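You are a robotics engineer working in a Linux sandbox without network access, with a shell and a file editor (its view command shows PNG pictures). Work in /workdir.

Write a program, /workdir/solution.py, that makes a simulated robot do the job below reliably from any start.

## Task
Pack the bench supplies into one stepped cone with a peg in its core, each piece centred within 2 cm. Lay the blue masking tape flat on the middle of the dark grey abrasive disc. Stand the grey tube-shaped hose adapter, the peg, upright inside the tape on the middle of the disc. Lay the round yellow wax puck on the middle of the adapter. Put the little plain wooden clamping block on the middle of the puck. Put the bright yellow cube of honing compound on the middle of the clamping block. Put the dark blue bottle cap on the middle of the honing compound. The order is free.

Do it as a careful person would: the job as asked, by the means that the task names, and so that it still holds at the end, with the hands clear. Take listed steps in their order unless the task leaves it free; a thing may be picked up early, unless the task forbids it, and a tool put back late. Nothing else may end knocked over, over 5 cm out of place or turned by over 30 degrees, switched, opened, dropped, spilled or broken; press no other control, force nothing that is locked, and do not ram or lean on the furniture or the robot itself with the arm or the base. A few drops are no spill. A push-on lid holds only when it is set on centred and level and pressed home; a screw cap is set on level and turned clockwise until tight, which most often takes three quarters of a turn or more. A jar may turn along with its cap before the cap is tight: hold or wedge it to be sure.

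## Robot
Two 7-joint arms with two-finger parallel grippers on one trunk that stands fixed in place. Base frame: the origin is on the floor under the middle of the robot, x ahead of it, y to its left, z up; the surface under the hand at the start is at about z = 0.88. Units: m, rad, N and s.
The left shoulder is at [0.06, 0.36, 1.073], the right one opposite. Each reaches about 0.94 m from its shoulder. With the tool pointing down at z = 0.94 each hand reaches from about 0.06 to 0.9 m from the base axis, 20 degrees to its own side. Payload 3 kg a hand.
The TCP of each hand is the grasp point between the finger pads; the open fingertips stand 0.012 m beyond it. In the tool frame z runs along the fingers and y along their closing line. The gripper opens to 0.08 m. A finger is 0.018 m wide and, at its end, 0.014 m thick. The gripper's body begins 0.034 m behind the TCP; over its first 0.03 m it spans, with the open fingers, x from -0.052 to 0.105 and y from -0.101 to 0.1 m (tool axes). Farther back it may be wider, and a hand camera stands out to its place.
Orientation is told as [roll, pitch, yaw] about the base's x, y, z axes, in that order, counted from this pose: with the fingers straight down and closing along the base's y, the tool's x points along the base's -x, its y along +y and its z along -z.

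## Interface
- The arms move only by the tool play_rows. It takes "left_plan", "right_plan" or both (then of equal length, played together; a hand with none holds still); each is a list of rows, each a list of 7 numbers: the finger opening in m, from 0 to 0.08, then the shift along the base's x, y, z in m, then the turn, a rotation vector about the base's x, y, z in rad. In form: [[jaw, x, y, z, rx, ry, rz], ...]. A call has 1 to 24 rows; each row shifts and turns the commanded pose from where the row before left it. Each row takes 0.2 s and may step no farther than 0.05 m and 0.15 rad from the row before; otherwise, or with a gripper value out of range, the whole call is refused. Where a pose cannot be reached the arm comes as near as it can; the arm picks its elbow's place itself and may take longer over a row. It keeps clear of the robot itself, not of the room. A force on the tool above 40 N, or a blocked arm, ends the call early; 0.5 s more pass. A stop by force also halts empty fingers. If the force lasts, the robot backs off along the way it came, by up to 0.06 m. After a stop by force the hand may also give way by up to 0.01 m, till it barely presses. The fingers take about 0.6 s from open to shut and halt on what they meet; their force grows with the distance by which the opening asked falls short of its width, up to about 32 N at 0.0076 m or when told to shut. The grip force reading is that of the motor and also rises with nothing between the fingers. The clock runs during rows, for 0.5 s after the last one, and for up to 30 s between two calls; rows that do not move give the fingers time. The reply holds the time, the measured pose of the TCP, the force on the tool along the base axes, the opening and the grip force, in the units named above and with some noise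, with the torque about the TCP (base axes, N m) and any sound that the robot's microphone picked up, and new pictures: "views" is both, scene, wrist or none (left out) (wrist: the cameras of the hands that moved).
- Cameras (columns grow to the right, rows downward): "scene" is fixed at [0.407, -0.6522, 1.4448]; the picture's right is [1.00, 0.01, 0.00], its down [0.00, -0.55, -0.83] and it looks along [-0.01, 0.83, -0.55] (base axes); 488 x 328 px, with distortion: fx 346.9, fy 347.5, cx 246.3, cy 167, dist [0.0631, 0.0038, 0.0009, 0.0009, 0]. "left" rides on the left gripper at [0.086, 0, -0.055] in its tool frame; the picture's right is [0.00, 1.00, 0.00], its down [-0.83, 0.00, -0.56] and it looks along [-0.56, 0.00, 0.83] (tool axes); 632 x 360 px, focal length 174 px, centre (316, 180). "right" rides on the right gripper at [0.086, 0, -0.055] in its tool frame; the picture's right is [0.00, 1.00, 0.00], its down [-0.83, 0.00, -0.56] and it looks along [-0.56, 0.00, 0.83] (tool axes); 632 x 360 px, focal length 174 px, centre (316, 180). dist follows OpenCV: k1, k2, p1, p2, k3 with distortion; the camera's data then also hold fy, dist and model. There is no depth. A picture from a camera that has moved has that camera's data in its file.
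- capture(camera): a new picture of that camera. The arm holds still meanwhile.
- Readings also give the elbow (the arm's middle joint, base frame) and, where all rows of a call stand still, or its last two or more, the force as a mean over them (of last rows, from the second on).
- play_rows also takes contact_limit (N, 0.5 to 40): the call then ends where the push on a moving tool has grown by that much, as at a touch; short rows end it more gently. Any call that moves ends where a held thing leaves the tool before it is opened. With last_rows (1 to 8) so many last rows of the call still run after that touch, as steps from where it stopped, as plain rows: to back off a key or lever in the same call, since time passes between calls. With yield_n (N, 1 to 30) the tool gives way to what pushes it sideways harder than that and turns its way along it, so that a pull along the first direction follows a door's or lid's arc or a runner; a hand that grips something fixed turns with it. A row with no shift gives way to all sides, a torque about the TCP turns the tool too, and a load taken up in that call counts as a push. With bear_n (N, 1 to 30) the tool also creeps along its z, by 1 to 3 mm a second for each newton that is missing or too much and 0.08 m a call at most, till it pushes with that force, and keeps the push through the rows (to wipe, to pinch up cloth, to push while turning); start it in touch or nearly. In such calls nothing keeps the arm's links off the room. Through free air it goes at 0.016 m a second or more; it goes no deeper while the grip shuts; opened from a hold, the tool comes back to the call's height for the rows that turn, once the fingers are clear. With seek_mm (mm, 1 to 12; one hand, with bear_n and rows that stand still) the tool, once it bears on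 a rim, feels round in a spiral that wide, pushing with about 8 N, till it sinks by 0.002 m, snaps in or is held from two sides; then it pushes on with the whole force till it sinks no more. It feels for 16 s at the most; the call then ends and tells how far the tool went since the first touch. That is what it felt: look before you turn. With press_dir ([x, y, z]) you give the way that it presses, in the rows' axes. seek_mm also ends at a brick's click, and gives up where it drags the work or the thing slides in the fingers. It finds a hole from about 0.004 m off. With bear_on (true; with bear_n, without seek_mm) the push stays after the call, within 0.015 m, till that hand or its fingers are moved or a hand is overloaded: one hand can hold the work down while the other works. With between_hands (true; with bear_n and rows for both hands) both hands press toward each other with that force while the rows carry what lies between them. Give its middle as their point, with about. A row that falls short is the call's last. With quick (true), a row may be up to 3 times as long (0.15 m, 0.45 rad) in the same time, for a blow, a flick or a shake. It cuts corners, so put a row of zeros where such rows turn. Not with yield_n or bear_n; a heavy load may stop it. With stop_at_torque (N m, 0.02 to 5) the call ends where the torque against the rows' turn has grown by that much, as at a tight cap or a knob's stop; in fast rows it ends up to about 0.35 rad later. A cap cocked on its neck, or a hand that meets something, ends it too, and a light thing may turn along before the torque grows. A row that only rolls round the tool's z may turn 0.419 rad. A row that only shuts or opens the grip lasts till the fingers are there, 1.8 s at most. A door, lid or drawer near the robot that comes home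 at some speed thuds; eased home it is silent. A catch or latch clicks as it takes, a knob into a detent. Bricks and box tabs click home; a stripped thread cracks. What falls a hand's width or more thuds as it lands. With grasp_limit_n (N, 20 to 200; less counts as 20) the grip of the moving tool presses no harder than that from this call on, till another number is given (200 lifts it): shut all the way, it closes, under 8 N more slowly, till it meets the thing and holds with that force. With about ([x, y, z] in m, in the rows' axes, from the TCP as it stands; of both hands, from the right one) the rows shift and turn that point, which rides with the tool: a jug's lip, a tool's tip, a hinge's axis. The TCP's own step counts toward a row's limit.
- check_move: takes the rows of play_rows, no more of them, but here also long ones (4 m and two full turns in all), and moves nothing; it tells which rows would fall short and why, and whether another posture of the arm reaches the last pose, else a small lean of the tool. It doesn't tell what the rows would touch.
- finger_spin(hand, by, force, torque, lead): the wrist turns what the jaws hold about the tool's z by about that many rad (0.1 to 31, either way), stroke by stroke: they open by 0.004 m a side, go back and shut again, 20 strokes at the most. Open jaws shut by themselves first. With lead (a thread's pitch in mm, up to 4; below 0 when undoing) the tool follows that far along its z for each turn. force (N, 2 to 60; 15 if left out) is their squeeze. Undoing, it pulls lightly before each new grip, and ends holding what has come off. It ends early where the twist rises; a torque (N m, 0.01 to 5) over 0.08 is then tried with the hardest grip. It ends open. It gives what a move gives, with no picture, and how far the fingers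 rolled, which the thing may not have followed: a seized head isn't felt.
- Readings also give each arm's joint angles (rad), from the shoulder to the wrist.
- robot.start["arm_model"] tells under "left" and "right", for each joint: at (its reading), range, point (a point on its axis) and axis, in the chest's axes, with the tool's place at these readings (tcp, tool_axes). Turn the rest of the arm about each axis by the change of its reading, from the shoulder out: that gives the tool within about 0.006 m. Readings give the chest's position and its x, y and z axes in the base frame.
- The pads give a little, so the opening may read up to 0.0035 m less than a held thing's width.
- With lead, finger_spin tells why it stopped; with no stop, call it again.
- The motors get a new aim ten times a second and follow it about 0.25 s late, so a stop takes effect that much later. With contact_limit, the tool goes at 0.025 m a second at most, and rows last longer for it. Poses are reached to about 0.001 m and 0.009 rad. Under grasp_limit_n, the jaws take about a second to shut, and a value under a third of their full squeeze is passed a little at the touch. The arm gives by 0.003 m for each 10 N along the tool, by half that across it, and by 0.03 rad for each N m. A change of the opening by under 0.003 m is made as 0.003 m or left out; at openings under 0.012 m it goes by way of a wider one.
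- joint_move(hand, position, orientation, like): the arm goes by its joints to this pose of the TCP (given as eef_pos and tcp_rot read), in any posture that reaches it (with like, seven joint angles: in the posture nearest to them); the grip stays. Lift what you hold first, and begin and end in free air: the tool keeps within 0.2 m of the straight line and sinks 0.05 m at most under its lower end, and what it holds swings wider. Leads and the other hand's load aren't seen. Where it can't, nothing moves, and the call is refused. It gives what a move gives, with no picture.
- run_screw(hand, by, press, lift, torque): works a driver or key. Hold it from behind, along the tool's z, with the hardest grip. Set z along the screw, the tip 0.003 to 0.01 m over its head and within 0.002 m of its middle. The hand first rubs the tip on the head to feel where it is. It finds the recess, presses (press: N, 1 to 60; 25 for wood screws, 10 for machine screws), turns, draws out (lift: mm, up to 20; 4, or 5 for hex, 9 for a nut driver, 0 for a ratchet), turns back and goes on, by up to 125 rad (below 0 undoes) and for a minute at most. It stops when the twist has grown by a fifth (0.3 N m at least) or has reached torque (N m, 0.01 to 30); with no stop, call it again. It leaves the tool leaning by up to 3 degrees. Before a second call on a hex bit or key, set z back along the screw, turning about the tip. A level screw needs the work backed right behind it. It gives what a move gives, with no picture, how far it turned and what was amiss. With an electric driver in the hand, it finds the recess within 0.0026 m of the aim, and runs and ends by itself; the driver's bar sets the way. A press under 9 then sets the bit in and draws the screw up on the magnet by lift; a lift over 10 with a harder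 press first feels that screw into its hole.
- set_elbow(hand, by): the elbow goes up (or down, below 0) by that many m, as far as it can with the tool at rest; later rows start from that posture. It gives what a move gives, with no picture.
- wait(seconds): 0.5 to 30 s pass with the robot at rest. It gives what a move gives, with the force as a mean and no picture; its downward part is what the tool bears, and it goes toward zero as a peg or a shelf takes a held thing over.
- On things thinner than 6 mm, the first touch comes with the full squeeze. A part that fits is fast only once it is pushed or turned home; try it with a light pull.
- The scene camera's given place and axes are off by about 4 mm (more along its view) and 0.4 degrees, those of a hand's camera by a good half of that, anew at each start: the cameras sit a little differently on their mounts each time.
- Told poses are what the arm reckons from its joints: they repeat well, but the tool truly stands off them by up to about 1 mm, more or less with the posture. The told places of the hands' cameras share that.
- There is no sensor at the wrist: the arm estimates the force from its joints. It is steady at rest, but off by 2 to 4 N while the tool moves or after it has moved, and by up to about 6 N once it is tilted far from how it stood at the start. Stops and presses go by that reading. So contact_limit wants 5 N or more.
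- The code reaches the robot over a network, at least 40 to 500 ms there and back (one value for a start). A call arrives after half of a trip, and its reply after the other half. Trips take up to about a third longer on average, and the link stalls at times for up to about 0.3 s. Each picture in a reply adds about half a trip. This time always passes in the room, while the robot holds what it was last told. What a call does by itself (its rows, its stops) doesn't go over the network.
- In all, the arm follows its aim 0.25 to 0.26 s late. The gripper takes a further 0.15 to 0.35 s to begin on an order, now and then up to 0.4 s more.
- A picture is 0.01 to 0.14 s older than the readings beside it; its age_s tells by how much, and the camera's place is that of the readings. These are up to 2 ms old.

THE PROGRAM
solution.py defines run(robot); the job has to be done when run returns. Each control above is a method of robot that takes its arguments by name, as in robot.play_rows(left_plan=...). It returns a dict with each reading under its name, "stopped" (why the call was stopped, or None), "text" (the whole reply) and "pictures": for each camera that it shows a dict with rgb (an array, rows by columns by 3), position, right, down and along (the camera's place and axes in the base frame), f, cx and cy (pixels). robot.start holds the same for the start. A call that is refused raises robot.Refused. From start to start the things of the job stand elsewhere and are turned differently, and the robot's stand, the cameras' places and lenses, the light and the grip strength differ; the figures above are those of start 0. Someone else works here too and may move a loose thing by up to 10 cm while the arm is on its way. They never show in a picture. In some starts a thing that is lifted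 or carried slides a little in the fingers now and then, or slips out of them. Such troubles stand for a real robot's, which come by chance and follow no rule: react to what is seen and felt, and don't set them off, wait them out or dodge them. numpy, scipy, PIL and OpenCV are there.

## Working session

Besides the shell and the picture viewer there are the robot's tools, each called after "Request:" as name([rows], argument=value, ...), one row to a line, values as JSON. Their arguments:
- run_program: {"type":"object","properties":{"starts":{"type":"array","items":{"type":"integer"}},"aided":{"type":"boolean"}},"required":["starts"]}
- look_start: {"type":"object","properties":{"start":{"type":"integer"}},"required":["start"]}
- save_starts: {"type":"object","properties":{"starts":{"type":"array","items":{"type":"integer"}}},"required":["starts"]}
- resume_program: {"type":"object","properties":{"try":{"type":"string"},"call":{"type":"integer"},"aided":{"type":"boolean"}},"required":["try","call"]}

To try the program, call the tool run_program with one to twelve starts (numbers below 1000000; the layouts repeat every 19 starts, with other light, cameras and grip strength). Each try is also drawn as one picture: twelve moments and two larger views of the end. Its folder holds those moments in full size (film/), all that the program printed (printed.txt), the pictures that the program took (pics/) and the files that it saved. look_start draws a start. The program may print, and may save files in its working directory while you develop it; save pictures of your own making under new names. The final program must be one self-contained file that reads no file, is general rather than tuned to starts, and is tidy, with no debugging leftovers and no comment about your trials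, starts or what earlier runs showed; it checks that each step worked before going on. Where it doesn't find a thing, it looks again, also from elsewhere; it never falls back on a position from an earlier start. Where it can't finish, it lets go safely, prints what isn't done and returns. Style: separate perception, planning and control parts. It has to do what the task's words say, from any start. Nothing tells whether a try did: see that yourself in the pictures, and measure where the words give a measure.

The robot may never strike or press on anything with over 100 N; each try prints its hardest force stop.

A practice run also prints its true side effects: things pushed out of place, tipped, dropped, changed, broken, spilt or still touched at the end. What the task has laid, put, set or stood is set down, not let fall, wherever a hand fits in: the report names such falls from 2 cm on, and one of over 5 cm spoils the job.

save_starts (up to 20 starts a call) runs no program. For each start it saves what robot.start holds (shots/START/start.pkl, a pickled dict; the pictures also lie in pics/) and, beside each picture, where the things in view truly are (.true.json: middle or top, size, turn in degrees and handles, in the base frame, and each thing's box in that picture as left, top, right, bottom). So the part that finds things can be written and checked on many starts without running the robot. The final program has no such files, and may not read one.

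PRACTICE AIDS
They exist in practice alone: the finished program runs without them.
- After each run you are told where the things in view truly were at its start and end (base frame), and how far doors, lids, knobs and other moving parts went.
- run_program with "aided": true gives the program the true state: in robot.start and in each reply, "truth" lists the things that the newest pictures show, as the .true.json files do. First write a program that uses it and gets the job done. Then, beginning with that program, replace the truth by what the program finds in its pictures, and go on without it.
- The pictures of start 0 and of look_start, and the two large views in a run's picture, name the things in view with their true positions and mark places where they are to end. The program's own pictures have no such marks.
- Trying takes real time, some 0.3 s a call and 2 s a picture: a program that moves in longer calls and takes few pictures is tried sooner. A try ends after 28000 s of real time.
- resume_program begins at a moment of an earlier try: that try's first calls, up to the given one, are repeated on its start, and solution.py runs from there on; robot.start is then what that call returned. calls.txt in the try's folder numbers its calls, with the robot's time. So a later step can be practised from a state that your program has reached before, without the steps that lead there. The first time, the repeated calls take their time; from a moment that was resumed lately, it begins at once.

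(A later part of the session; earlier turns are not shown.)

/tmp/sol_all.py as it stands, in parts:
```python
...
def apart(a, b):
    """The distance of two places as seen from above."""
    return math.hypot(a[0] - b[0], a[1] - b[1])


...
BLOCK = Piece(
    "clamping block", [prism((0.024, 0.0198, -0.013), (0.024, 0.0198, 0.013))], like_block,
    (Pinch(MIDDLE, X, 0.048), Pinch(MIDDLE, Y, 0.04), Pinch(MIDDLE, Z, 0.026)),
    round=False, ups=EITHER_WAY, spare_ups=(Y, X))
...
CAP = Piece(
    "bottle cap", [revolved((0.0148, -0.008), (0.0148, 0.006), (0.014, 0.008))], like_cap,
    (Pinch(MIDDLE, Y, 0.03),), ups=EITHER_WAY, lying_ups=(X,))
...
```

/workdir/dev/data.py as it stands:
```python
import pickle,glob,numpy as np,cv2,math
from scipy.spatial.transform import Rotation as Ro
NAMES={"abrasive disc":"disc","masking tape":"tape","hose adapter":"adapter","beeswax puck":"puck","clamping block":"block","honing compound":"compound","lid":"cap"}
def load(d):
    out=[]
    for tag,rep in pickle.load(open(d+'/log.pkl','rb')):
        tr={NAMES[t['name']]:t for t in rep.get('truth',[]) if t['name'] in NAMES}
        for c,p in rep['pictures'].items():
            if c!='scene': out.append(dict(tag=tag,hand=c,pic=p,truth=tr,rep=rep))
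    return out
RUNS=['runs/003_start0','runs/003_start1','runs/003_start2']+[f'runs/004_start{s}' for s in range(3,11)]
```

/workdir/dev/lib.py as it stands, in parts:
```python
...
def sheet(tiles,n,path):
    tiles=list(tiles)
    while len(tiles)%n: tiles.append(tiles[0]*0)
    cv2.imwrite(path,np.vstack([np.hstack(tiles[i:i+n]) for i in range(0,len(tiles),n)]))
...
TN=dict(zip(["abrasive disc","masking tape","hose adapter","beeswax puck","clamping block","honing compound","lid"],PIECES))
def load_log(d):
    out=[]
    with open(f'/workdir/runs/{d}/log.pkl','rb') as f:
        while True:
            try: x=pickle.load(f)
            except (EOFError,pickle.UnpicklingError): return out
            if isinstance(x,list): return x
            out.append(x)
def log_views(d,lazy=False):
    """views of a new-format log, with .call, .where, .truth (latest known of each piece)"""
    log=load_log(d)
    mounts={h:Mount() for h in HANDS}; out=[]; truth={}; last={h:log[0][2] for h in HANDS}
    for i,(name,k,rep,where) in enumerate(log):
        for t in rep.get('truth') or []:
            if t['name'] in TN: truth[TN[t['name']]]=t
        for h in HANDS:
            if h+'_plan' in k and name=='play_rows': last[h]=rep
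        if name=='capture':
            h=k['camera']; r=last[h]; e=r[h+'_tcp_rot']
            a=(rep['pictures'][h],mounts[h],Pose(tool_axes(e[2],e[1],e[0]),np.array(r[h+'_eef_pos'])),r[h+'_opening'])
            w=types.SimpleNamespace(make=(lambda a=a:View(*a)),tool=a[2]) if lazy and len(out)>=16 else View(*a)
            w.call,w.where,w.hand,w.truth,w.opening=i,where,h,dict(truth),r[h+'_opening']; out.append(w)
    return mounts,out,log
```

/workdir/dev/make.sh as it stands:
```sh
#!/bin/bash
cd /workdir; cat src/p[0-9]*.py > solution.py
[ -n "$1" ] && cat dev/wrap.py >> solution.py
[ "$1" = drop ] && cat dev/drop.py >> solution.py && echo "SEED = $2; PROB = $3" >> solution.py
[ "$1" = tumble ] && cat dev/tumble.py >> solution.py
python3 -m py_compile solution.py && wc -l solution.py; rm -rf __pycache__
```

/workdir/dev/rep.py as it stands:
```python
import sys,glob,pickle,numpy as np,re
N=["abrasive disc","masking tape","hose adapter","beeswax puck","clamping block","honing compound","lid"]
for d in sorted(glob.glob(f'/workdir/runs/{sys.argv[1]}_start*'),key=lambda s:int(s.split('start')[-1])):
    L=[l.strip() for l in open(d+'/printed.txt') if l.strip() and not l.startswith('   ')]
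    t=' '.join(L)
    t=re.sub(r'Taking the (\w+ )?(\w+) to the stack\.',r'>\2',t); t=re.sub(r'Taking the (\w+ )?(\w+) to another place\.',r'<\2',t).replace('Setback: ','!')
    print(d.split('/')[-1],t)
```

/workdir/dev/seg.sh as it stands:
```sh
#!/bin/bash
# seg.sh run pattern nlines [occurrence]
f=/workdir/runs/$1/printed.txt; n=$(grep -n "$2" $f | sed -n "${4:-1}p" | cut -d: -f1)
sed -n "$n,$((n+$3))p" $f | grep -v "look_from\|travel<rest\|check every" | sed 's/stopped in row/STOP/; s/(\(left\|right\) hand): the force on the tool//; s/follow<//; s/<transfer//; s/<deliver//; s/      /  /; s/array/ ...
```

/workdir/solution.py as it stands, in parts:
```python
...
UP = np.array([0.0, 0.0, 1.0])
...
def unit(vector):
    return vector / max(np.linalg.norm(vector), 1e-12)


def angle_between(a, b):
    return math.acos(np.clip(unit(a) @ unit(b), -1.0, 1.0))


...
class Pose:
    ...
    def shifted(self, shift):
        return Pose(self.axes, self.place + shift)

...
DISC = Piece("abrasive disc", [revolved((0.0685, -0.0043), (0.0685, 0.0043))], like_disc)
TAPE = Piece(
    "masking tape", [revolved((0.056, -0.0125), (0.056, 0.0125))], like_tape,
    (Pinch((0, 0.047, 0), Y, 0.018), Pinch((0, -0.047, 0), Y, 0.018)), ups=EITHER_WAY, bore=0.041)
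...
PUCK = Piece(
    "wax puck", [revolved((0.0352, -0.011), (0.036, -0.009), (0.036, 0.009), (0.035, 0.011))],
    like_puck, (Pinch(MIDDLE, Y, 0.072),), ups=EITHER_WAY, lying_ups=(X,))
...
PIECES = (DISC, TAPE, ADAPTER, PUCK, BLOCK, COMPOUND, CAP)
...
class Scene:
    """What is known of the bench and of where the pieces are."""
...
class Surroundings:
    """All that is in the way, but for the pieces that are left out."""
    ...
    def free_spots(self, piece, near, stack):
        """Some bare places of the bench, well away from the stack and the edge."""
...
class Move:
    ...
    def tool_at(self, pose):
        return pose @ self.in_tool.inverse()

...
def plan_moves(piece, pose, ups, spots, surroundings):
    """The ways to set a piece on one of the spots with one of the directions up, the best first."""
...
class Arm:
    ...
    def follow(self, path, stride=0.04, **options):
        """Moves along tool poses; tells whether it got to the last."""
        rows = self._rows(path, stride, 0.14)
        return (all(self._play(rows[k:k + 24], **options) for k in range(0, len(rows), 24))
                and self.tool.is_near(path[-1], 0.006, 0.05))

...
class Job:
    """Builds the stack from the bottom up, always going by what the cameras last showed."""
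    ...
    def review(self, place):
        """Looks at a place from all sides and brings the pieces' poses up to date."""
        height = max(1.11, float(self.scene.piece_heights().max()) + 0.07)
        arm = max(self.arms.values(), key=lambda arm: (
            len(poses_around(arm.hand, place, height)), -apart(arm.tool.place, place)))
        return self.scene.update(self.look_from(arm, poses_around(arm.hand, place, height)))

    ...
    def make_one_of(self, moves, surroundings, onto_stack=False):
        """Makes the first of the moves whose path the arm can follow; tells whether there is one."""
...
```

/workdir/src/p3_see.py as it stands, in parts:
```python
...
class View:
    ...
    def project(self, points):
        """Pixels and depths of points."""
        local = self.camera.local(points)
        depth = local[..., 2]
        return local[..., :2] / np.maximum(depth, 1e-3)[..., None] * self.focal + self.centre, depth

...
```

```bash
cd /workdir && for s in 012_start28 012_start29 012_start30 012_start31 009_start19 009_start20 009_start22; do python3 - $s <<'E'
import sys; sys.path.insert(0,'/workdir/dev')
from lib import *
tr={}; hist={}
for name,k,rep,w in load_log(sys.argv[1]):
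    for t in rep.get('truth') or []:
        if t['name'] in TN:
            h=hist.setdefault(t['name'][-6:],[]); 
            if not h or abs(h[-1]-t['tilt'])>25: h.append(t['tilt'])
            tr[t['name'][-6:]]=t['tilt']
print(sys.argv[1],{k:(hist[k],tr[k]) for k in tr if len(hist[k])>1})
E
done; dev/seg.sh 012_start31 "Taking the clamping block to the stack" 75 | grep -v "confirm .*\(tape\|disc\)" | cut -c1-130 | tail -52
```

```text
012_start28 {'mpound': ([0, 41, 0, 72, 107, 74, 15], 0), 'lid': ([0, 30, 59, 180, 136, 106, 40, 14], 0)}
012_start29 {' block': ([0, 43, 90, 129, 180], 180), 'mpound': ([0, 29, 57, 0, 71, 115, 178, 117, 73, 37, 0], 0)}
012_start30 {'dapter': ([0, 67, 41, 6], 0), 'x puck': ([0, 39, 75, 44, 3], 0)}
012_start31 {'dapter': ([0, 83, 123, 171, 95, 41, 7], 0), ' block': ([0, 37, 0, 71, 145, 180], 180), 'mpound': ([0, 57, 0, 71, 115, 50, 12], 0)}
009_start19 {}
009_start20 {'dapter': ([0, 72, 1], 0), 'mpound': ([0, 115, 148, 180], 180)}
009_start22 {'mpound': ([0, 90], 90)}
  truth clamping block [0.485, 0.171, 0.924] -37.0 145 [0.897, 0.951]
   #358 t594.6 carry l n11 [0.4815, 0.0407, 1.041] [0.004, -1.05, -0.698] F [0.6, 2.8, 1.3] o 0.0396  
  truth clamping block [0.485, 0.037, 1.04] -39.0 180 [1.027, 1.053]
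  confirm wax puck SEEN [0.4852 0.0385 0.9896] q1.00
  confirm hose adapter SEEN [0.4849 0.0381 0.9336] q0.92
   #360 t596.7 lower l n6 [0.4805, 0.0409, 1.0201] [0.002, -1.051, -0.696] F [0.4, 2.8, 1.3] o 0.0396  
  truth clamping block [0.484, 0.038, 1.019] -39.0 180 [1.006, 1.032]
   #361 t599.0 lower l n18 [0.4804, 0.0411, 1.0154] [0.0, -1.05, -0.695] F [1.1, 2.2, 2.6] o 0.0396 STOP 8  changed by as much 
  truth clamping block [0.484, 0.038, 1.014] -39.0 180 [1.001, 1.027]
   #362 t600.2 set_jaw<withdraw l n1 [0.4805, 0.0413, 1.0154] [0.002, -1.051, -0.696] F [0.8, 2.0, 1.6] o 0.0496  
   #363 t602.4 withdraw l n8 [0.4451, 0.07, 1.0716] [0.002, -1.051, -0.696] F [0.5, 2.0, 1.4] o 0.0496  
   #364 t603.6 set_jaw<withdraw l n1 [0.4449, 0.07, 1.0716] [0.002, -1.051, -0.696] F [0.7, 2.2, 1.4] o 0.0576  
  confirm clamping block SEEN [0.4934 0.0361 1.0136] q0.91
  confirm wax puck SEEN [0.4853 0.0381 0.9896] q1.00
  confirm hose adapter SEEN [0.4844 0.0384 0.9336] q0.92
Taking the clamping block to the stack.
   #367 t607.0 travel<take l n12 [0.4936, 0.0357, 1.1264] [0.0, 0.003, -0.339] F [1.0, 0.9, 0.2] o 0.0576  
   #368 t607.8 set_jaw<take l n1 [0.4937, 0.0358, 1.1265] [0.0, 0.002, -0.34] F [0.3, 1.5, 0.5] o 0.0576  
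  confirm clamping block SEEN [0.4834 0.0389 1.0136] q0.97
   #370 t610.0 withdraw<take l n7 [0.4934, 0.0361, 1.1987] [0.0, 0.0, -0.34] F [0.5, 1.9, 0.4] o 0.0576  
   #371 t610.8 set_jaw<withdraw<take l n1 [0.4934, 0.0361, 1.1986] [0.0, 0.002, -0.34] F [0.3, 1.8, 0.3] o 0.0576  
  confirm bottle cap SEEN [ 0.5291 -0.2385  0.888 ] q1.00
  confirm clamping block SEEN [0.4837 0.0391 1.0136] q0.93
  confirm wax puck SEEN [0.4854 0.0378 0.9896] q1.00
Setback: the clamping block is not where it was.
Taking the clamping block to the stack.
   #381 t630.5 travel<take l n23 [0.4836, 0.0382, 1.1262] [-0.002, -0.005, -0.69] F [0.2, 0.6, 0.1] o 0.0576  
   #382 t631.3 set_jaw<take l n1 [0.4837, 0.0382, 1.1263] [-0.002, -0.007, -0.686] F [0.5, 0.9, -0.4] o 0.0576  
  confirm clamping block SEEN [0.4834 0.0392 1.0136] q0.99
   #384 t633.1 reach_round<take l n5 [0.4832, 0.039, 1.0572] [0.002, 0.002, -0.686] F [0.9, 1.3, 0.3] o 0.0576  
  confirm clamping block SEEN [0.4841 0.0388 1.0136] q0.94
   #386 t635.8 reach_round<take l n10 [0.4847, 0.0392, 1.0141] [0.002, 0.002, -0.693] F [0.1, 1.5, 0.1] o 0.0576  
   #387 t637.5 set_jaw<take l n1 [0.4846, 0.039, 1.0141] [0.002, 0.002, -0.694] F [0.1, 1.3, 0.1] o 0.0396  
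  confirm clamping block SEEN [0.4846 0.0392 1.0136] q0.94
   #389 t638.7 carry l n2 [0.4838, 0.0376, 1.0336] [0.002, 0.002, -0.694] F [0.4, 1.0, 0.5] o 0.0396  
  truth clamping block [0.484, 0.037, 1.034] -39.0 180 [1.021, 1.047]
  confirm wax puck SEEN [0.4852 0.038  0.9896] q1.00
   #391 t640.4 lower l n4 [0.4844, 0.0377, 1.0197] [0.002, 0.002, -0.686] F [0.8, 1.9, 1.0] o 0.0396  
  truth clamping block [0.485, 0.037, 1.02] -39.0 180 [1.007, 1.033]
   #392 t642.8 lower l n18 [0.4851, 0.038, 1.014] [0.0, 0.002, -0.686] F [1.3, 2.0, 1.3] o 0.0396 STOP 9  changed by as much 
  truth clamping block [0.485, 0.038, 1.014] -39.0 180 [1.001, 1.027]
   #393 t643.8 set_jaw<withdraw l n1 [0.4851, 0.038, 1.014] [0.0, 0.002, -0.686] F [1.3, 1.9, 1.1] o 0.0496  
   #394 t645.8 withdraw l n7 [0.4846, 0.0376, 1.0862] [0.002, 0.0, -0.686] F [0.0, 1.4, 0.2] o 0.0496  
   #395 t646.8 set_jaw<withdraw l n1 [0.4848, 0.0376, 1.0861] [0.002, 0.002, -0.686] F [-0.1, 1.5, 0.4] o 0.0576  
  confirm clamping block SEEN [0.4848 0.0384 1.0136] q0.98
  confirm wax puck SEEN [0.4851 0.0379 0.9896] q1.00
Taking the honing compound to the stack.
   #399 t655.3 travel<take r n12 [0.4178, -0.2903, 1.0338] [0.0, 0.737, 0.595] F [0.7, -2.9, -0.6] o 0.0365  
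   #400 t656.5 set_jaw<take r n1 [0.4178, -0.29, 1.0337] [0.0, 0.736, 0.594] F [2.1, -2.8, -0.9] o 0.0545  
  confirm honing compound SEEN [ 0.3916 -0.3069  0.892 ] q1.00
   #402 t658.6 reach_round<take r n7 [0.4163, -0.2903, 0.9257] [0.0, 0.731, 0.593] F [0.8, -2.4, 0.5] o 0.0545  
  confirm honing compound SEEN [ 0.3915 -0.3064  0.892 ] q1.00
```

```bash
cd /workdir && cat > /tmp/fl.py <<'E'
import sys; sys.path.insert(0,'/workdir/dev')
from lib import *
tiles=[]
def crop(w,p,k):
    rgb=log[w.call][2]['pictures'][w.hand]['rgb']; v=w.make(); x,y=v.project(np.array(w.truth[p]['centre']))[0].astype(int); W=110//k
    im=cv2.copyMakeBorder(np.ascontiguousarray(rgb[...,::-1]),W,W,W,W,0)[y:y+2*W,x:x+2*W]
    im=cv2.resize(im,(220,220),interpolation=cv2.INTER_CUBIC); cv2.putText(im,'%d t%d'%(w.call,w.truth[p]['tilt']),(3,14),0,.5,(0,0,255)); return im
for d,p in (('012_start28',CAP),('012_start31',BLOCK),('012_start29',BLOCK)):
    mounts,V,log=log_views(d,True)
    for lo,hi in ((0,3),(177,181)):
        W=[w for w in V[16:] if lo<=w.truth[p]['tilt']<hi and apart(w.truth[p]['centre'],w.tool.place)<.06 and 0.02<w.tool.place[2]-w.truth[p]['centre'][2]<.25]
        W=sorted(W,key=lambda w:w.tool.place[2]-w.truth[p]['centre'][2])[:6]
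        t=[crop(w,p,3) for w in W]; tiles+=t+[np.zeros((220,220,3),np.uint8)]*(6-len(t))
sheet(tiles,6,'/tmp/c.png')
E
python3 /tmp/fl.py
```

```text
(no output)
```

View /tmp/c.png

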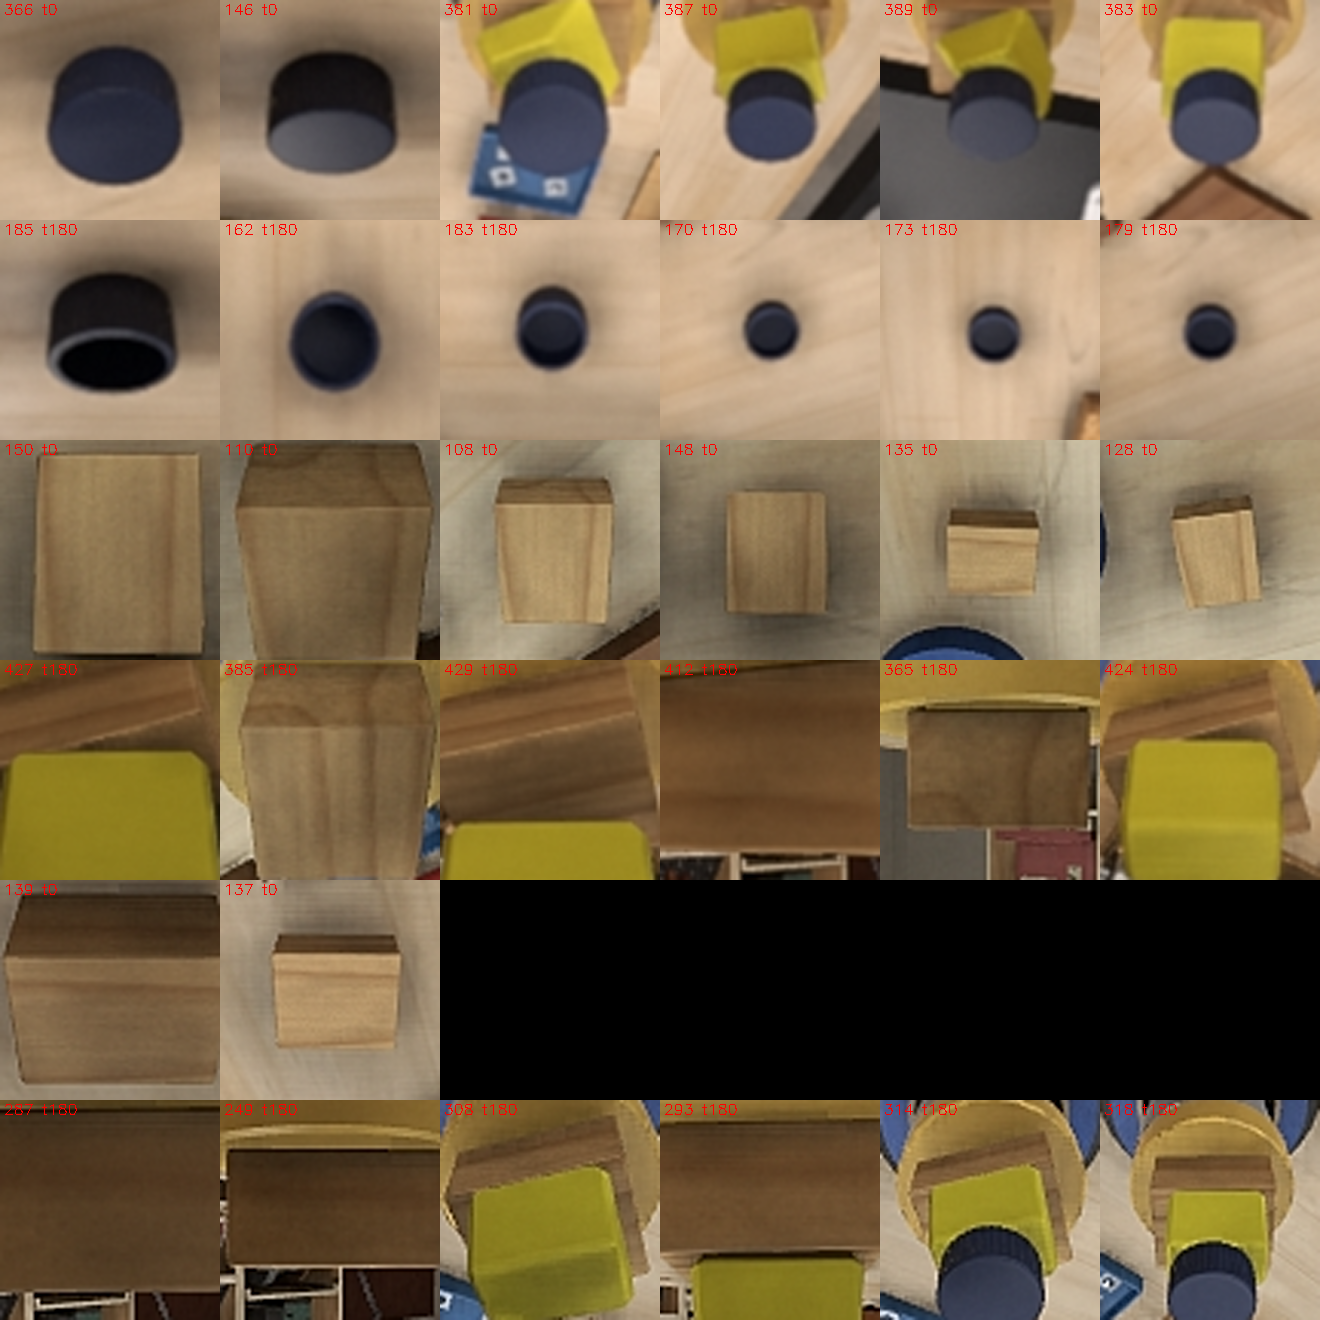

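```bash
cd /workdir && dev/seg.sh 010_start111 "Taking the honing" 16 | tail -9 | cut -c1-140; dev/make.sh dev
```

```text
   #117 t258.1 reach_round<take r n7 [0.4751, -0.3123, 0.9364] [0.003, -0.003, 0.696] F [1.6, 0.5, 1.2] o 0.0545  
  confirm honing compound SEEN [ 0.4742 -0.3119  0.893 ] q0.99
   #119 t261.6 reach_round<take r n10 [0.4741, -0.3116, 0.8935] [-0.004, 0.0, 0.697] F [1.4, -2.0, 0.0] o 0.0545  
   #120 t263.9 set_jaw<take r n1 [0.4742, -0.3117, 0.8934] [-0.005, 0.0, 0.697] F [1.4, -1.9, -0.2] o 0.0355  
  confirm honing compound SEEN [ 0.4737 -0.3125  0.893 ] q0.96
   #122 t266.2 carry r n4 [0.4719, -0.2555, 0.9054] [-0.005, 0.0, 0.702] F [0.6, -2.0, -2.3] o 0.0355  
   #124 t269.2 carry r n7 [0.4697, -0.2115, 1.0129] [-0.005, -0.004, 0.7] F [-0.5, -2.9, -1.2] o 0.0255 STOP 7 (right hand): the held thing 
   #126 t273.3 withdraw r n7 [0.4693, -0.2114, 1.0855] [-0.004, -0.005, 0.702] F [0.0, -1.9, -2.4] o 0.0  
   #127 t274.9 set_jaw<withdraw r n1 [0.4693, -0.2114, 1.0854] [-0.004, -0.005, 0.702] F [0.0, -1.8, -2.2] o 0.0543  
1795 solution.py
```

Request:
run_program(starts=[112,113,114,115,116,117,118,119])

```text
start 112: the program ran to its end; ended at 253 s after 166 calls; force stops 0; side effects: none; picture: runs/013_start112/film.png
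truly, at the start (base frame, m): masking tape middle [0.5, 0.159, 0.892], turned -90.0 degrees; abrasive disc middle [0.529, -0.004, 0.884], turned -16.0 degrees; hose adapter middle [0.506, 0.497, 0.925], turned 24.0 degrees; beeswax puck middle [0.446, -0.209, 0.891], turned -150.0 degrees; clamping block middle [0.814, -0.106, 0.893], turned 101.0 degrees; honing compound middle [0.421, -0.341, 0.893], turned -172.0 degrees; lid middle [0.58, -0.291, 0.888], turned -90.0 degrees; worn carbide insert middle [0.679, 0.27, 0.954], turned -108.0 degrees; helical cutterhead middle [0.679, 0.28, 0.923], turned -90.0 degrees; cutterhead cradle middle [0.679, 0.27, 0.903], turned -90.0 degrees; carbide insert middle [0.662, 0.07, 0.885], turned -90.0 degrees; carbide insert middle [0.686, 0.07, 0.885], turned -72.0 degrees; insert tray middle [0.674, 0.05, 0.888], turned -90.0 degrees; carbide insert middle [0.662, 0.03, 0.885], turned -81.0 degrees; carbide insert middle [0.686, 0.03, 0.885], turned -63.0 degrees; brass brush middle [0.761, 0.269, 0.889], turned -87.0 degrees
truly, at the end (base frame, m): masking tape middle [0.529, -0.004, 0.901], turned -91.0 degrees; abrasive disc middle [0.529, -0.004, 0.884], turned -16.0 degrees; hose adapter middle [0.529, -0.003, 0.934], turned -5.0 degrees; beeswax puck middle [0.528, -0.004, 0.99], turned -150.0 degrees; clamping block middle [0.528, -0.004, 1.014], turned 136.0 degrees; honing compound middle [0.53, -0.004, 1.04], turned -51.0 degrees; lid middle [0.529, -0.004, 1.061], turned -60.0 degrees; beech blank middle [0.474, -0.491, 0.9], turned -85.0 degrees; wax tin lid middle [0.604, -0.511, 0.916], turned -90.0 degrees; wax tin middle [0.604, -0.511, 0.899], turned -90.0 degrees; waterstone middle [0.674, 0.56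, 0.898], turned -90.0 degrees; wooden mallet middle [0.594, -0.671, 0.91], turned 2.0 degrees; sanding block middle [0.684, -0.411, 0.895], turned -5.0 degrees

start 113: the program ran to its end; ended at 282 s after 170 calls; force stops 0; side effects: none; picture: runs/013_start113/film.png
truly, at the start (base frame, m): masking tape middle [0.391, 0.047, 0.892], turned -78.0 degrees; abrasive disc middle [0.486, -0.146, 0.884], turned 16.0 degrees; hose adapter middle [0.43, 0.387, 0.925], turned -97.0 degrees; beeswax puck middle [0.359, -0.445, 0.891], turned 112.0 degrees; clamping block middle [0.548, -0.317, 0.893], turned -42.0 degrees; honing compound middle [0.533, -0.513, 0.893], turned 28.0 degrees; lid middle [0.53, -0.402, 0.888], turned -90.0 degrees; carbide insert middle [0.612, -0.03, 0.885], turned -90.0 degrees; carbide insert middle [0.612, -0.07, 0.885], turned -81.0 degrees; insert tray middle [0.624, -0.05, 0.888], turned -90.0 degrees; worn carbide insert middle [0.629, 0.17, 0.954], turned -108.0 degrees; carbide insert middle [0.636, -0.03, 0.885], turned -72.0 degrees; carbide insert middle [0.636, -0.07, 0.885], turned -63.0 degrees; helical cutterhead middle [0.629, 0.18, 0.923], turned -90.0 degrees; star wrench middle [0.74, -0.04, 0.889], turned -90.0 degrees; cutterhead cradle middle [0.629, 0.17, 0.903], turned -90.0 degrees
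truly, at the end (base frame, m): masking tape middle [0.486, -0.147, 0.901], turned -77.0 degrees; abrasive disc middle [0.486, -0.146, 0.884], turned 16.0 degrees; hose adapter middle [0.487, -0.146, 0.934], turned -128.0 degrees; beeswax puck middle [0.485, -0.146, 0.99], turned 142.0 degrees; clamping block middle [0.485, -0.148, 1.014], turned -133.0 degrees; honing compound middle [0.486, -0.148, 1.04], turned -2.0 degrees; lid middle [0.485, -0.147, 1.061], turned -60.0 degrees; beech blank middle [0.424, -0.602, 0.9], turned -85.0 degrees; wax tin lid middle [0.554, -0.622, 0.916], turned -90.0 degrees; wax tin middle [0.554, -0.622, 0.899], turned -90.0 degrees; sanding block middle [0.634, -0.522, 0.895], turned -5.0 degrees; waterstone middle [0.624, 0.46, 0.898], turned -90.0 degrees; pine board middle [0.514, 0.84, 0.894], turned -90.0 degrees; wooden mallet middle [0.544, -0.782, 0.91], turned 2.0 degrees; bench chisel middle [0.709, 0.454, 0.891], turned 180.0 degrees

start 114: the program ran to its end; ended at 284 s after 160 calls; force stops 0; side effects: none; picture: runs/013_start114/film.png
truly, at the start (base frame, m): masking tape middle [0.469, 0.234, 0.892], turned 14.0 degrees; abrasive disc middle [0.45, 0.047, 0.884], turned -90.0 degrees; hose adapter middle [0.462, 0.4, 0.925], turned -14.0 degrees; beeswax puck middle [0.392, -0.128, 0.891], turned -52.0 degrees; clamping block middle [0.712, -0.071, 0.893], turned 19.0 degrees; honing compound middle [0.52, -0.067, 0.893], turned -3.0 degrees; lid middle [0.53, -0.233, 0.888], turned -90.0 degrees; worn carbide insert middle [0.629, 0.22, 0.954], turned -108.0 degrees; walnut panel middle [0.659, -0.193, 0.889], turned -90.0 degrees; carbide insert middle [0.612, -0.02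, 0.885], turned -81.0 degrees; carbide insert middle [0.636, -0.02, 0.885], turned -63.0 degrees; helical cutterhead middle [0.629, 0.23, 0.923], turned -90.0 degrees; insert tray middle [0.624, 0.0, 0.888], turned -90.0 degrees; carbide insert middle [0.612, 0.02, 0.885], turned -90.0 degrees; carbide insert middle [0.636, 0.02, 0.885], turned -72.0 degrees; star wrench middle [0.74, 0.01, 0.889], turned -90.0 degrees
truly, at the end (base frame, m): masking tape middle [0.45, 0.048, 0.901], turned 14.0 degrees; abrasive disc middle [0.45, 0.047, 0.884], turned -90.0 degrees; hose adapter middle [0.451, 0.048, 0.934], turned -44.0 degrees; beeswax puck middle [0.449, 0.048, 0.99], turned -52.0 degrees; clamping block middle [0.45, 0.046, 1.014], turned -41.0 degrees; honing compound middle [0.449, 0.044, 1.04], turned -32.0 degrees; lid middle [0.448, 0.045, 1.061], turned -60.0 degrees; beech blank middle [0.424, -0.433, 0.9], turned -85.0 degrees; wax tin lid middle [0.554, -0.453, 0.916], turned -90.0 degrees; wax tin middle [0.554, -0.453, 0.899], turned -90.0 degrees; wooden mallet middle [0.544, -0.613, 0.91], turned 2.0 degrees; waterstone middle [0.624, 0.51, 0.898], turned -90.0 degrees; sanding block middle [0.634, -0.353, 0.895], turned -5.0 degrees; bench chisel middle [0.709, 0.504, 0.891], turned 180.0 degrees

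start 115: the program ran to its end; ended at 306 s after 187 calls; force stops 0; side effects: none; picture: runs/013_start115/film.png
truly, at the start (base frame, m): masking tape middle [0.409, 0.249, 0.892], turned 88.0 degrees; abrasive disc middle [0.45, 0.11, 0.884], turned -90.0 degrees; hose adapter middle [0.523, 0.667, 0.925], turned 123.0 degrees; beeswax puck middle [0.384, -0.051, 0.891], turned 58.0 degrees; clamping block middle [0.554, -0.097, 0.893], turned 14.0 degrees; honing compound middle [0.455, -0.163, 0.893], turned 89.0 degrees; lid middle [0.53, -0.17, 0.888], turned -90.0 degrees; worn carbide insert middle [0.629, 0.22, 0.954], turned -108.0 degrees; helical cutterhead middle [0.629, 0.23, 0.923], turned -90.0 degrees; cutterhead cradle middle [0.629, 0.22, 0.903], turned -90.0 degrees; brass brush middle [0.711, 0.219, 0.889], turned -87.0 degrees; waterstone middle [0.624, 0.51, 0.898], turned -90.0 degrees; carbide insert middle [0.612, 0.02, 0.885], turned -90.0 degrees; carbide insert middle [0.612, -0.02, 0.885], turned -81.0 degrees; carbide insert middle [0.636, 0.02, 0.885], turned -72.0 degrees; insert tray middle [0.624, 0.0, 0.888], turned -90.0 degrees
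truly, at the end (base frame, m): masking tape middle [0.449, 0.111, 0.901], turned 90.0 degrees; abrasive disc middle [0.45, 0.11, 0.884], turned -90.0 degrees; hose adapter middle [0.451, 0.11, 0.934], turned 64.0 degrees; beeswax puck middle [0.449, 0.109, 0.99], turned 55.0 degrees; clamping block middle [0.449, 0.108, 1.014], turned 44.0 degrees; honing compound middle [0.45, 0.109, 1.04], turned 59.0 degrees; lid middle [0.449, 0.109, 1.061], turned -47.0 degrees; beech blank middle [0.424, -0.37, 0.9], turned -85.0 degrees; wax tin lid middle [0.554, -0.39, 0.916], turned -90.0 degrees; wooden mallet middle [0.544, -0.55, 0.91], turned 2.0 degrees; wax tin middle [0.554, -0.39, 0.899], turned -90.0 degrees; waterstone middle [0.624, 0.51, 0.898], turned -90.0 degrees; pine board middle [0.515, 0.89, 0.894], turned -90.0 degrees; bench chisel middle [0.709, 0.504, 0.891], turned 180.0 degrees

start 116: the program ran to its end; ended at 359 s after 189 calls; force stops 0; side effects: none; picture: runs/013_start116/film.png
truly, at the start (base frame, m): masking tape middle [0.4, 0.272, 0.892], turned -41.0 degrees; abrasive disc middle [0.425, 0.073, 0.884], turned 72.0 degrees; hose adapter middle [0.387, 0.409, 0.925], turned -103.0 degrees; beeswax puck middle [0.405, -0.259, 0.891], turned 72.0 degrees; clamping block middle [0.735, -0.104, 0.893], turned -121.0 degrees; honing compound middle [0.379, -0.155, 0.893], turned -66.0 degrees; lid middle [0.586, -0.28, 0.888], turned -90.0 degrees; worn carbide insert middle [0.629, 0.22, 0.954], turned -108.0 degrees; helical cutterhead middle [0.629, 0.23, 0.923], turned -90.0 degrees; carbide insert middle [0.612, -0.02, 0.885], turned -81.0 degrees; cutterhead cradle middle [0.629, 0.22, 0.903],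 turned -90.0 degrees; carbide insert middle [0.636, -0.02, 0.885], turned -63.0 degrees; insert tray middle [0.624, 0.0, 0.888], turned -90.0 degrees; carbide insert middle [0.612, 0.02, 0.885], turned -90.0 degrees; brass brush middle [0.711, 0.219, 0.889], turned -87.0 degrees; carbide insert middle [0.636, 0.02, 0.885], turned -72.0 degrees
truly, at the end (base frame, m): masking tape middle [0.423, 0.072, 0.901], turned -66.0 degrees; abrasive disc middle [0.425, 0.073, 0.884], turned 72.0 degrees; hose adapter middle [0.424, 0.073, 0.934], turned -132.0 degrees; beeswax puck middle [0.425, 0.074, 0.99], turned 72.0 degrees; clamping block middle [0.424, 0.072, 1.014], turned -120.0 degrees; honing compound middle [0.423, 0.074, 1.04], turned -35.0 degrees; lid middle [0.422, 0.077, 1.061], turned -60.0 degrees; beech blank middle [0.48, -0.48, 0.9], turned -85.0 degrees; wax tin lid middle [0.61, -0.5, 0.916], turned -90.0 degrees; wax tin middle [0.61, -0.5, 0.899], turned -90.0 degrees; waterstone middle [0.624, 0.51, 0.898], turned -90.0 degrees; wooden mallet middle [0.6, -0.66, 0.91], turned 2.0 degrees; pine board middle [0.514, 0.89, 0.894], turned -90.0 degrees; bench chisel middle [0.709, 0.504, 0.891], turned 180.0 degrees

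start 117: the program ran to its end; ended at 280 s after 168 calls; force stops 0; side effects: none; picture: runs/013_start117/film.png
truly, at the start (base frame, m): masking tape middle [0.418, 0.177, 0.892], turned -172.0 degrees; abrasive disc middle [0.45, -0.064, 0.884], turned -5.0 degrees; hose adapter middle [0.327, 0.418, 0.925], turned -124.0 degrees; beeswax puck middle [0.364, -0.422, 0.891], turned -80.0 degrees; clamping block middle [0.613, -0.167, 0.893], turned -11.0 degrees; honing compound middle [0.312, -0.226, 0.893], turned 2.0 degrees; lid middle [0.48, -0.361, 0.888], turned -90.0 degrees; worn carbide insert middle [0.579, 0.17, 0.954], turned -108.0 degrees; helical cutterhead middle [0.579, 0.18, 0.923], turned -90.0 degrees; cutterhead cradle middle [0.579, 0.17, 0.903], turned -90.0 degrees; walnut panel middle [0.609, -0.321, 0.889], turned -90.0 degrees; carbide insert middle [0.562, -0.03, 0.885], turned -90.0 degrees; carbide insert middle [0.586, -0.03, 0.885], turned -72.0 degrees; brass brush middle [0.661, 0.169, 0.889], turned -87.0 degrees; insert tray middle [0.574, -0.05, 0.888], turned -90.0 degrees; carbide insert middle [0.562, -0.07, 0.885], turned -81.0 degrees
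truly, at the end (base frame, m): masking tape middle [0.449, -0.065, 0.901], turned -172.0 degrees; abrasive disc middle [0.45, -0.064, 0.884], turned -5.0 degrees; hose adapter middle [0.45, -0.065, 0.934], turned 176.0 degrees; beeswax puck middle [0.45, -0.066, 0.99], turned -80.0 degrees; clamping block middle [0.451, -0.063, 1.014], turned 19.0 degrees; honing compound middle [0.45, -0.062, 1.04], turned 32.0 degrees; lid middle [0.449, -0.061, 1.061], turned -60.0 degrees; beech blank middle [0.374, -0.561, 0.9], turned -85.0 degrees; wax tin lid middle [0.504, -0.581, 0.916], turned -90.0 degrees; wax tin middle [0.504, -0.581, 0.899], turned -90.0 degrees; waterstone middle [0.574, 0.46, 0.898], turned -90.0 degrees; sanding block middle [0.584, -0.481, 0.895], turned -5.0 degrees; wooden mallet middle [0.494, -0.741, 0.91], turned 2.0 degrees; bench chisel middle [0.659, 0.454, 0.891], turned 180.0 degrees; walnut panel middle [0.609, -0.321, 0.889], turned -90.0 degrees; bench chisel middle [0.705, 0.454, 0.891], turned 178.0 degrees

start 118: the program ran to its end; ended at 288 s after 171 calls; force stops 0; side effects: none; picture: runs/013_start118/film.png
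truly, at the start (base frame, m): masking tape middle [0.451, 0.225, 0.892], turned -97.0 degrees; abrasive disc middle [0.382, 0.04, 0.884], turned -43.0 degrees; hose adapter middle [0.378, 0.473, 0.925], turned -7.0 degrees; beeswax puck middle [0.321, -0.19, 0.891], turned -162.0 degrees; clamping block middle [0.455, -0.169, 0.893], turned -26.0 degrees; honing compound middle [0.297, -0.32, 0.893], turned -96.0 degrees; lid middle [0.442, -0.23, 0.888], turned -90.0 degrees; worn carbide insert middle [0.579, 0.27, 0.954], turned -108.0 degrees; insert screw middle [0.579, 0.27, 0.951], turned -90.0 degrees; helical cutterhead middle [0.579, 0.28, 0.923], turned -90.0 degrees; brass brush middle [0.661, 0.269, 0.889], turned -87.0 degrees; sanding block middle [0.546, -0.35, 0.895], turned -5.0 degrees; walnut panel middle [0.571, -0.19, 0.889], turned -90.0 degrees; cutterhead cradle middle [0.579, 0.27, 0.903], turned -90.0 degrees; bench dog middle [0.742, 0.159, 0.891], turned 5.0 degrees; bench dog middle [0.734, 0.32, 0.891], turned -10.0 degrees
truly, at the end (base frame, m): masking tape middle [0.382, 0.039, 0.901], turned -99.0 degrees; abrasive disc middle [0.382, 0.04, 0.884], turned -43.0 degrees; hose adapter middle [0.382, 0.039, 0.934], turned -67.0 degrees; beeswax puck middle [0.381, 0.041, 0.99], turned -163.0 degrees; clamping block middle [0.382, 0.039, 1.014], turned -26.0 degrees; honing compound middle [0.381, 0.04, 1.04], turned -126.0 degrees; lid middle [0.381, 0.039, 1.061], turned -60.0 degrees; beech blank middle [0.336, -0.43, 0.9], turned -85.0 degrees; wax tin lid middle [0.466, -0.45, 0.916], turned -90.0 degrees; wax tin middle [0.466, -0.45, 0.899], turned -90.0 degrees; wooden mallet middle [0.456, -0.61, 0.91], turned 2.0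 degrees; waterstone middle [0.574, 0.56, 0.898], turned -90.0 degrees; sanding block middle [0.546, -0.35, 0.895], turned -5.0 degrees; bench chisel middle [0.659, 0.554, 0.891], turned 180.0 degrees; worn carbide insert middle [0.579, 0.27, 0.954], turned -108.0 degrees; insert screw middle [0.579, 0.27, 0.951], turned -90.0 degrees

start 119: the program ran to its end; ended at 330 s after 182 calls; force stops 0; side effects: none; picture: runs/013_start119/film.png
truly, at the start (base frame, m): masking tape middle [0.435, 0.098, 0.892], turned 99.0 degrees; abrasive disc middle [0.514, -0.095, 0.884], turned -85.0 degrees; hose adapter middle [0.484, 0.323, 0.925], turned -164.0 degrees; beeswax puck middle [0.707, -0.164, 0.891], turned -159.0 degrees; clamping block middle [0.415, -0.31, 0.893], turned 71.0 degrees; honing compound middle [0.556, -0.282, 0.893], turned -106.0 degrees; lid middle [0.58, -0.336, 0.888], turned -90.0 degrees; beech blank middle [0.474, -0.536, 0.9], turned -85.0 degrees; worn carbide insert middle [0.679, 0.22, 0.954], turned -108.0 degrees; helical cutterhead middle [0.679, 0.23, 0.923], turned -90.0 degrees; wax tin lid middle [0.604, -0.556, 0.916], turned -90.0 degrees; carbide insert middle [0.662, 0.02, 0.885], turned -90.0 degrees; sanding block middle [0.684, -0.456, 0.895], turned -5.0 degrees; wax tin middle [0.604, -0.556, 0.899], turned -90.0 degrees; walnut panel middle [0.709, -0.296, 0.889], turned -90.0 degrees; carbide insert middle [0.686, 0.02, 0.885], turned -72.0 degrees
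truly, at the end (base frame, m): masking tape middle [0.512, -0.095, 0.901], turned 99.0 degrees; abrasive disc middle [0.514, -0.095, 0.884], turned -85.0 degrees; hose adapter middle [0.513, -0.095, 0.934], turned 166.0 degrees; beeswax puck middle [0.512, -0.096, 0.99], turned -160.0 degrees; clamping block middle [0.513, -0.096, 1.014], turned 102.0 degrees; honing compound middle [0.512, -0.096, 1.04], turned -76.0 degrees; lid middle [0.513, -0.099, 1.061], turned -61.0 degrees; beech blank middle [0.474, -0.536, 0.9], turned -85.0 degrees; wax tin lid middle [0.604, -0.556, 0.916], turned -90.0 degrees; wax tin middle [0.604, -0.556, 0.899], turned -90.0 degrees; waterstone middle [0.674, 0.51, 0.898], turned -90.0 degrees; wooden mallet middle [0.594, -0.716, 0.91], turned 2.0 degrees; sanding block middle [0.684, -0.456, 0.895], turned -5.0 degrees
```

```bash
cd /workdir; python3 dev/rep.py 013 | cut -c1-600
```

```text
013_start112 >tape >adapter >puck >block >compound >cap The stack is complete.
013_start113 >tape >adapter >puck >block >compound >cap The stack is complete.
013_start114 >tape >adapter >puck >block >compound >cap The stack is complete.
013_start115 >tape !the masking tape is not where it was. >tape >adapter >puck >block >compound >cap The stack is complete.
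013_start116 >tape The masking tape has slid in the fingers. !the masking tape slipped out of the fingers. >tape >adapter >puck >block The clamping block has slid in the fingers. The clamping block has slid in the fingers. >compound >cap The stack is complete.
013_start117 >tape >adapter >puck >block >compound >cap The stack is complete.
013_start118 >tape >adapter >puck >block >compound The honing compound has slid in the fingers. The honing compound has slid in the fingers. >cap The stack is complete.
013_start119 >tape >adapter >puck !the wax puck is not where it was. >puck >block >compound >cap The stack is complete.
```

```bash
cd /workdir && cat > dev/scen.py <<'E'


# ---- development: practice scenarios ----
import os as _os
_N = int(_os.getcwd().split('start')[-1]) % 4
_find_all = Scene.find_all
_init = Job.__init__
def _i(self, robot):
    _init(self, robot); job = self
    def find_all(views, mounts):
        _find_all(job.scene, views, mounts); del views[:]
        if _N in (0, 3):
          piece, name = ((CAP, 'lid'), (PUCK, 'beeswax puck'))[_N == 3]
          for _ in range(5):
            poses = job.scene.poses
            if robot.truth[name]['tilt'] > 170 or piece not in poses: break
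            su = Surroundings(job.scene, piece)
            spots = [s + UP * (0.025 if piece is CAP else 0.0) for s in su.free_spots(piece, poses[piece].place, poses[DISC].place)]
            job.lower = lambda arm, move, load: arm.follow([move.tool_at(move.goal).shifted(UP * 0.002)], stride=0.01) or True
            up = (1, 0, -0.15) if abs(poses[piece].axes[2, 2]) > .9 else tuple(unit(poses[piece].axes[2]) * .6 - np.array([0, 0, 1.]))
            moves = [m for m in plan_moves(piece, poses[piece], [up], spots, su) if angle_between(m.goal.axes @ up, UP) < .1]
            try:
                ok = job.make_one_of(moves, su); print('TUMBLE', piece.name, ok)
                if ok: job.review(job.scene.poses[piece].place if piece in job.scene.poses else spots[0])
            except Setback as e: print('TUMBLE', e)
            del job.lower
          print('TUMBLED', robot.truth[name]['tilt'])
    self.scene.find_all = find_all
    done = []
    def deliver(arm, move, load, onto_stack):
        if not done and ((_N == 1 and move.piece is TAPE) or (_N == 2 and move.piece is PUCK)):
            done.append(1); print('SHIFTED')
            shift = np.array([0.02, -0.07, 0]) if _N == 1 else np.array([0.02, 0.06, 0])
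            for p in PIECES[:PIECES.index(move.piece)]: job.scene.poses[p] = job.scene.poses[p].shifted(shift)
            move.goal = move.goal.shifted(shift)
        return Job.deliver(job, arm, move, load, onto_stack)
    self.deliver = deliver
Job.__init__ = _i
E
sed -i 's#^python3 -m py_compile#[ "$1" = scen ] \&\& cat dev/scen.py >> solution.py\npython3 -m py_compile#' dev/make.sh; dev/make.sh scen
```

```text
1833 solution.py
```

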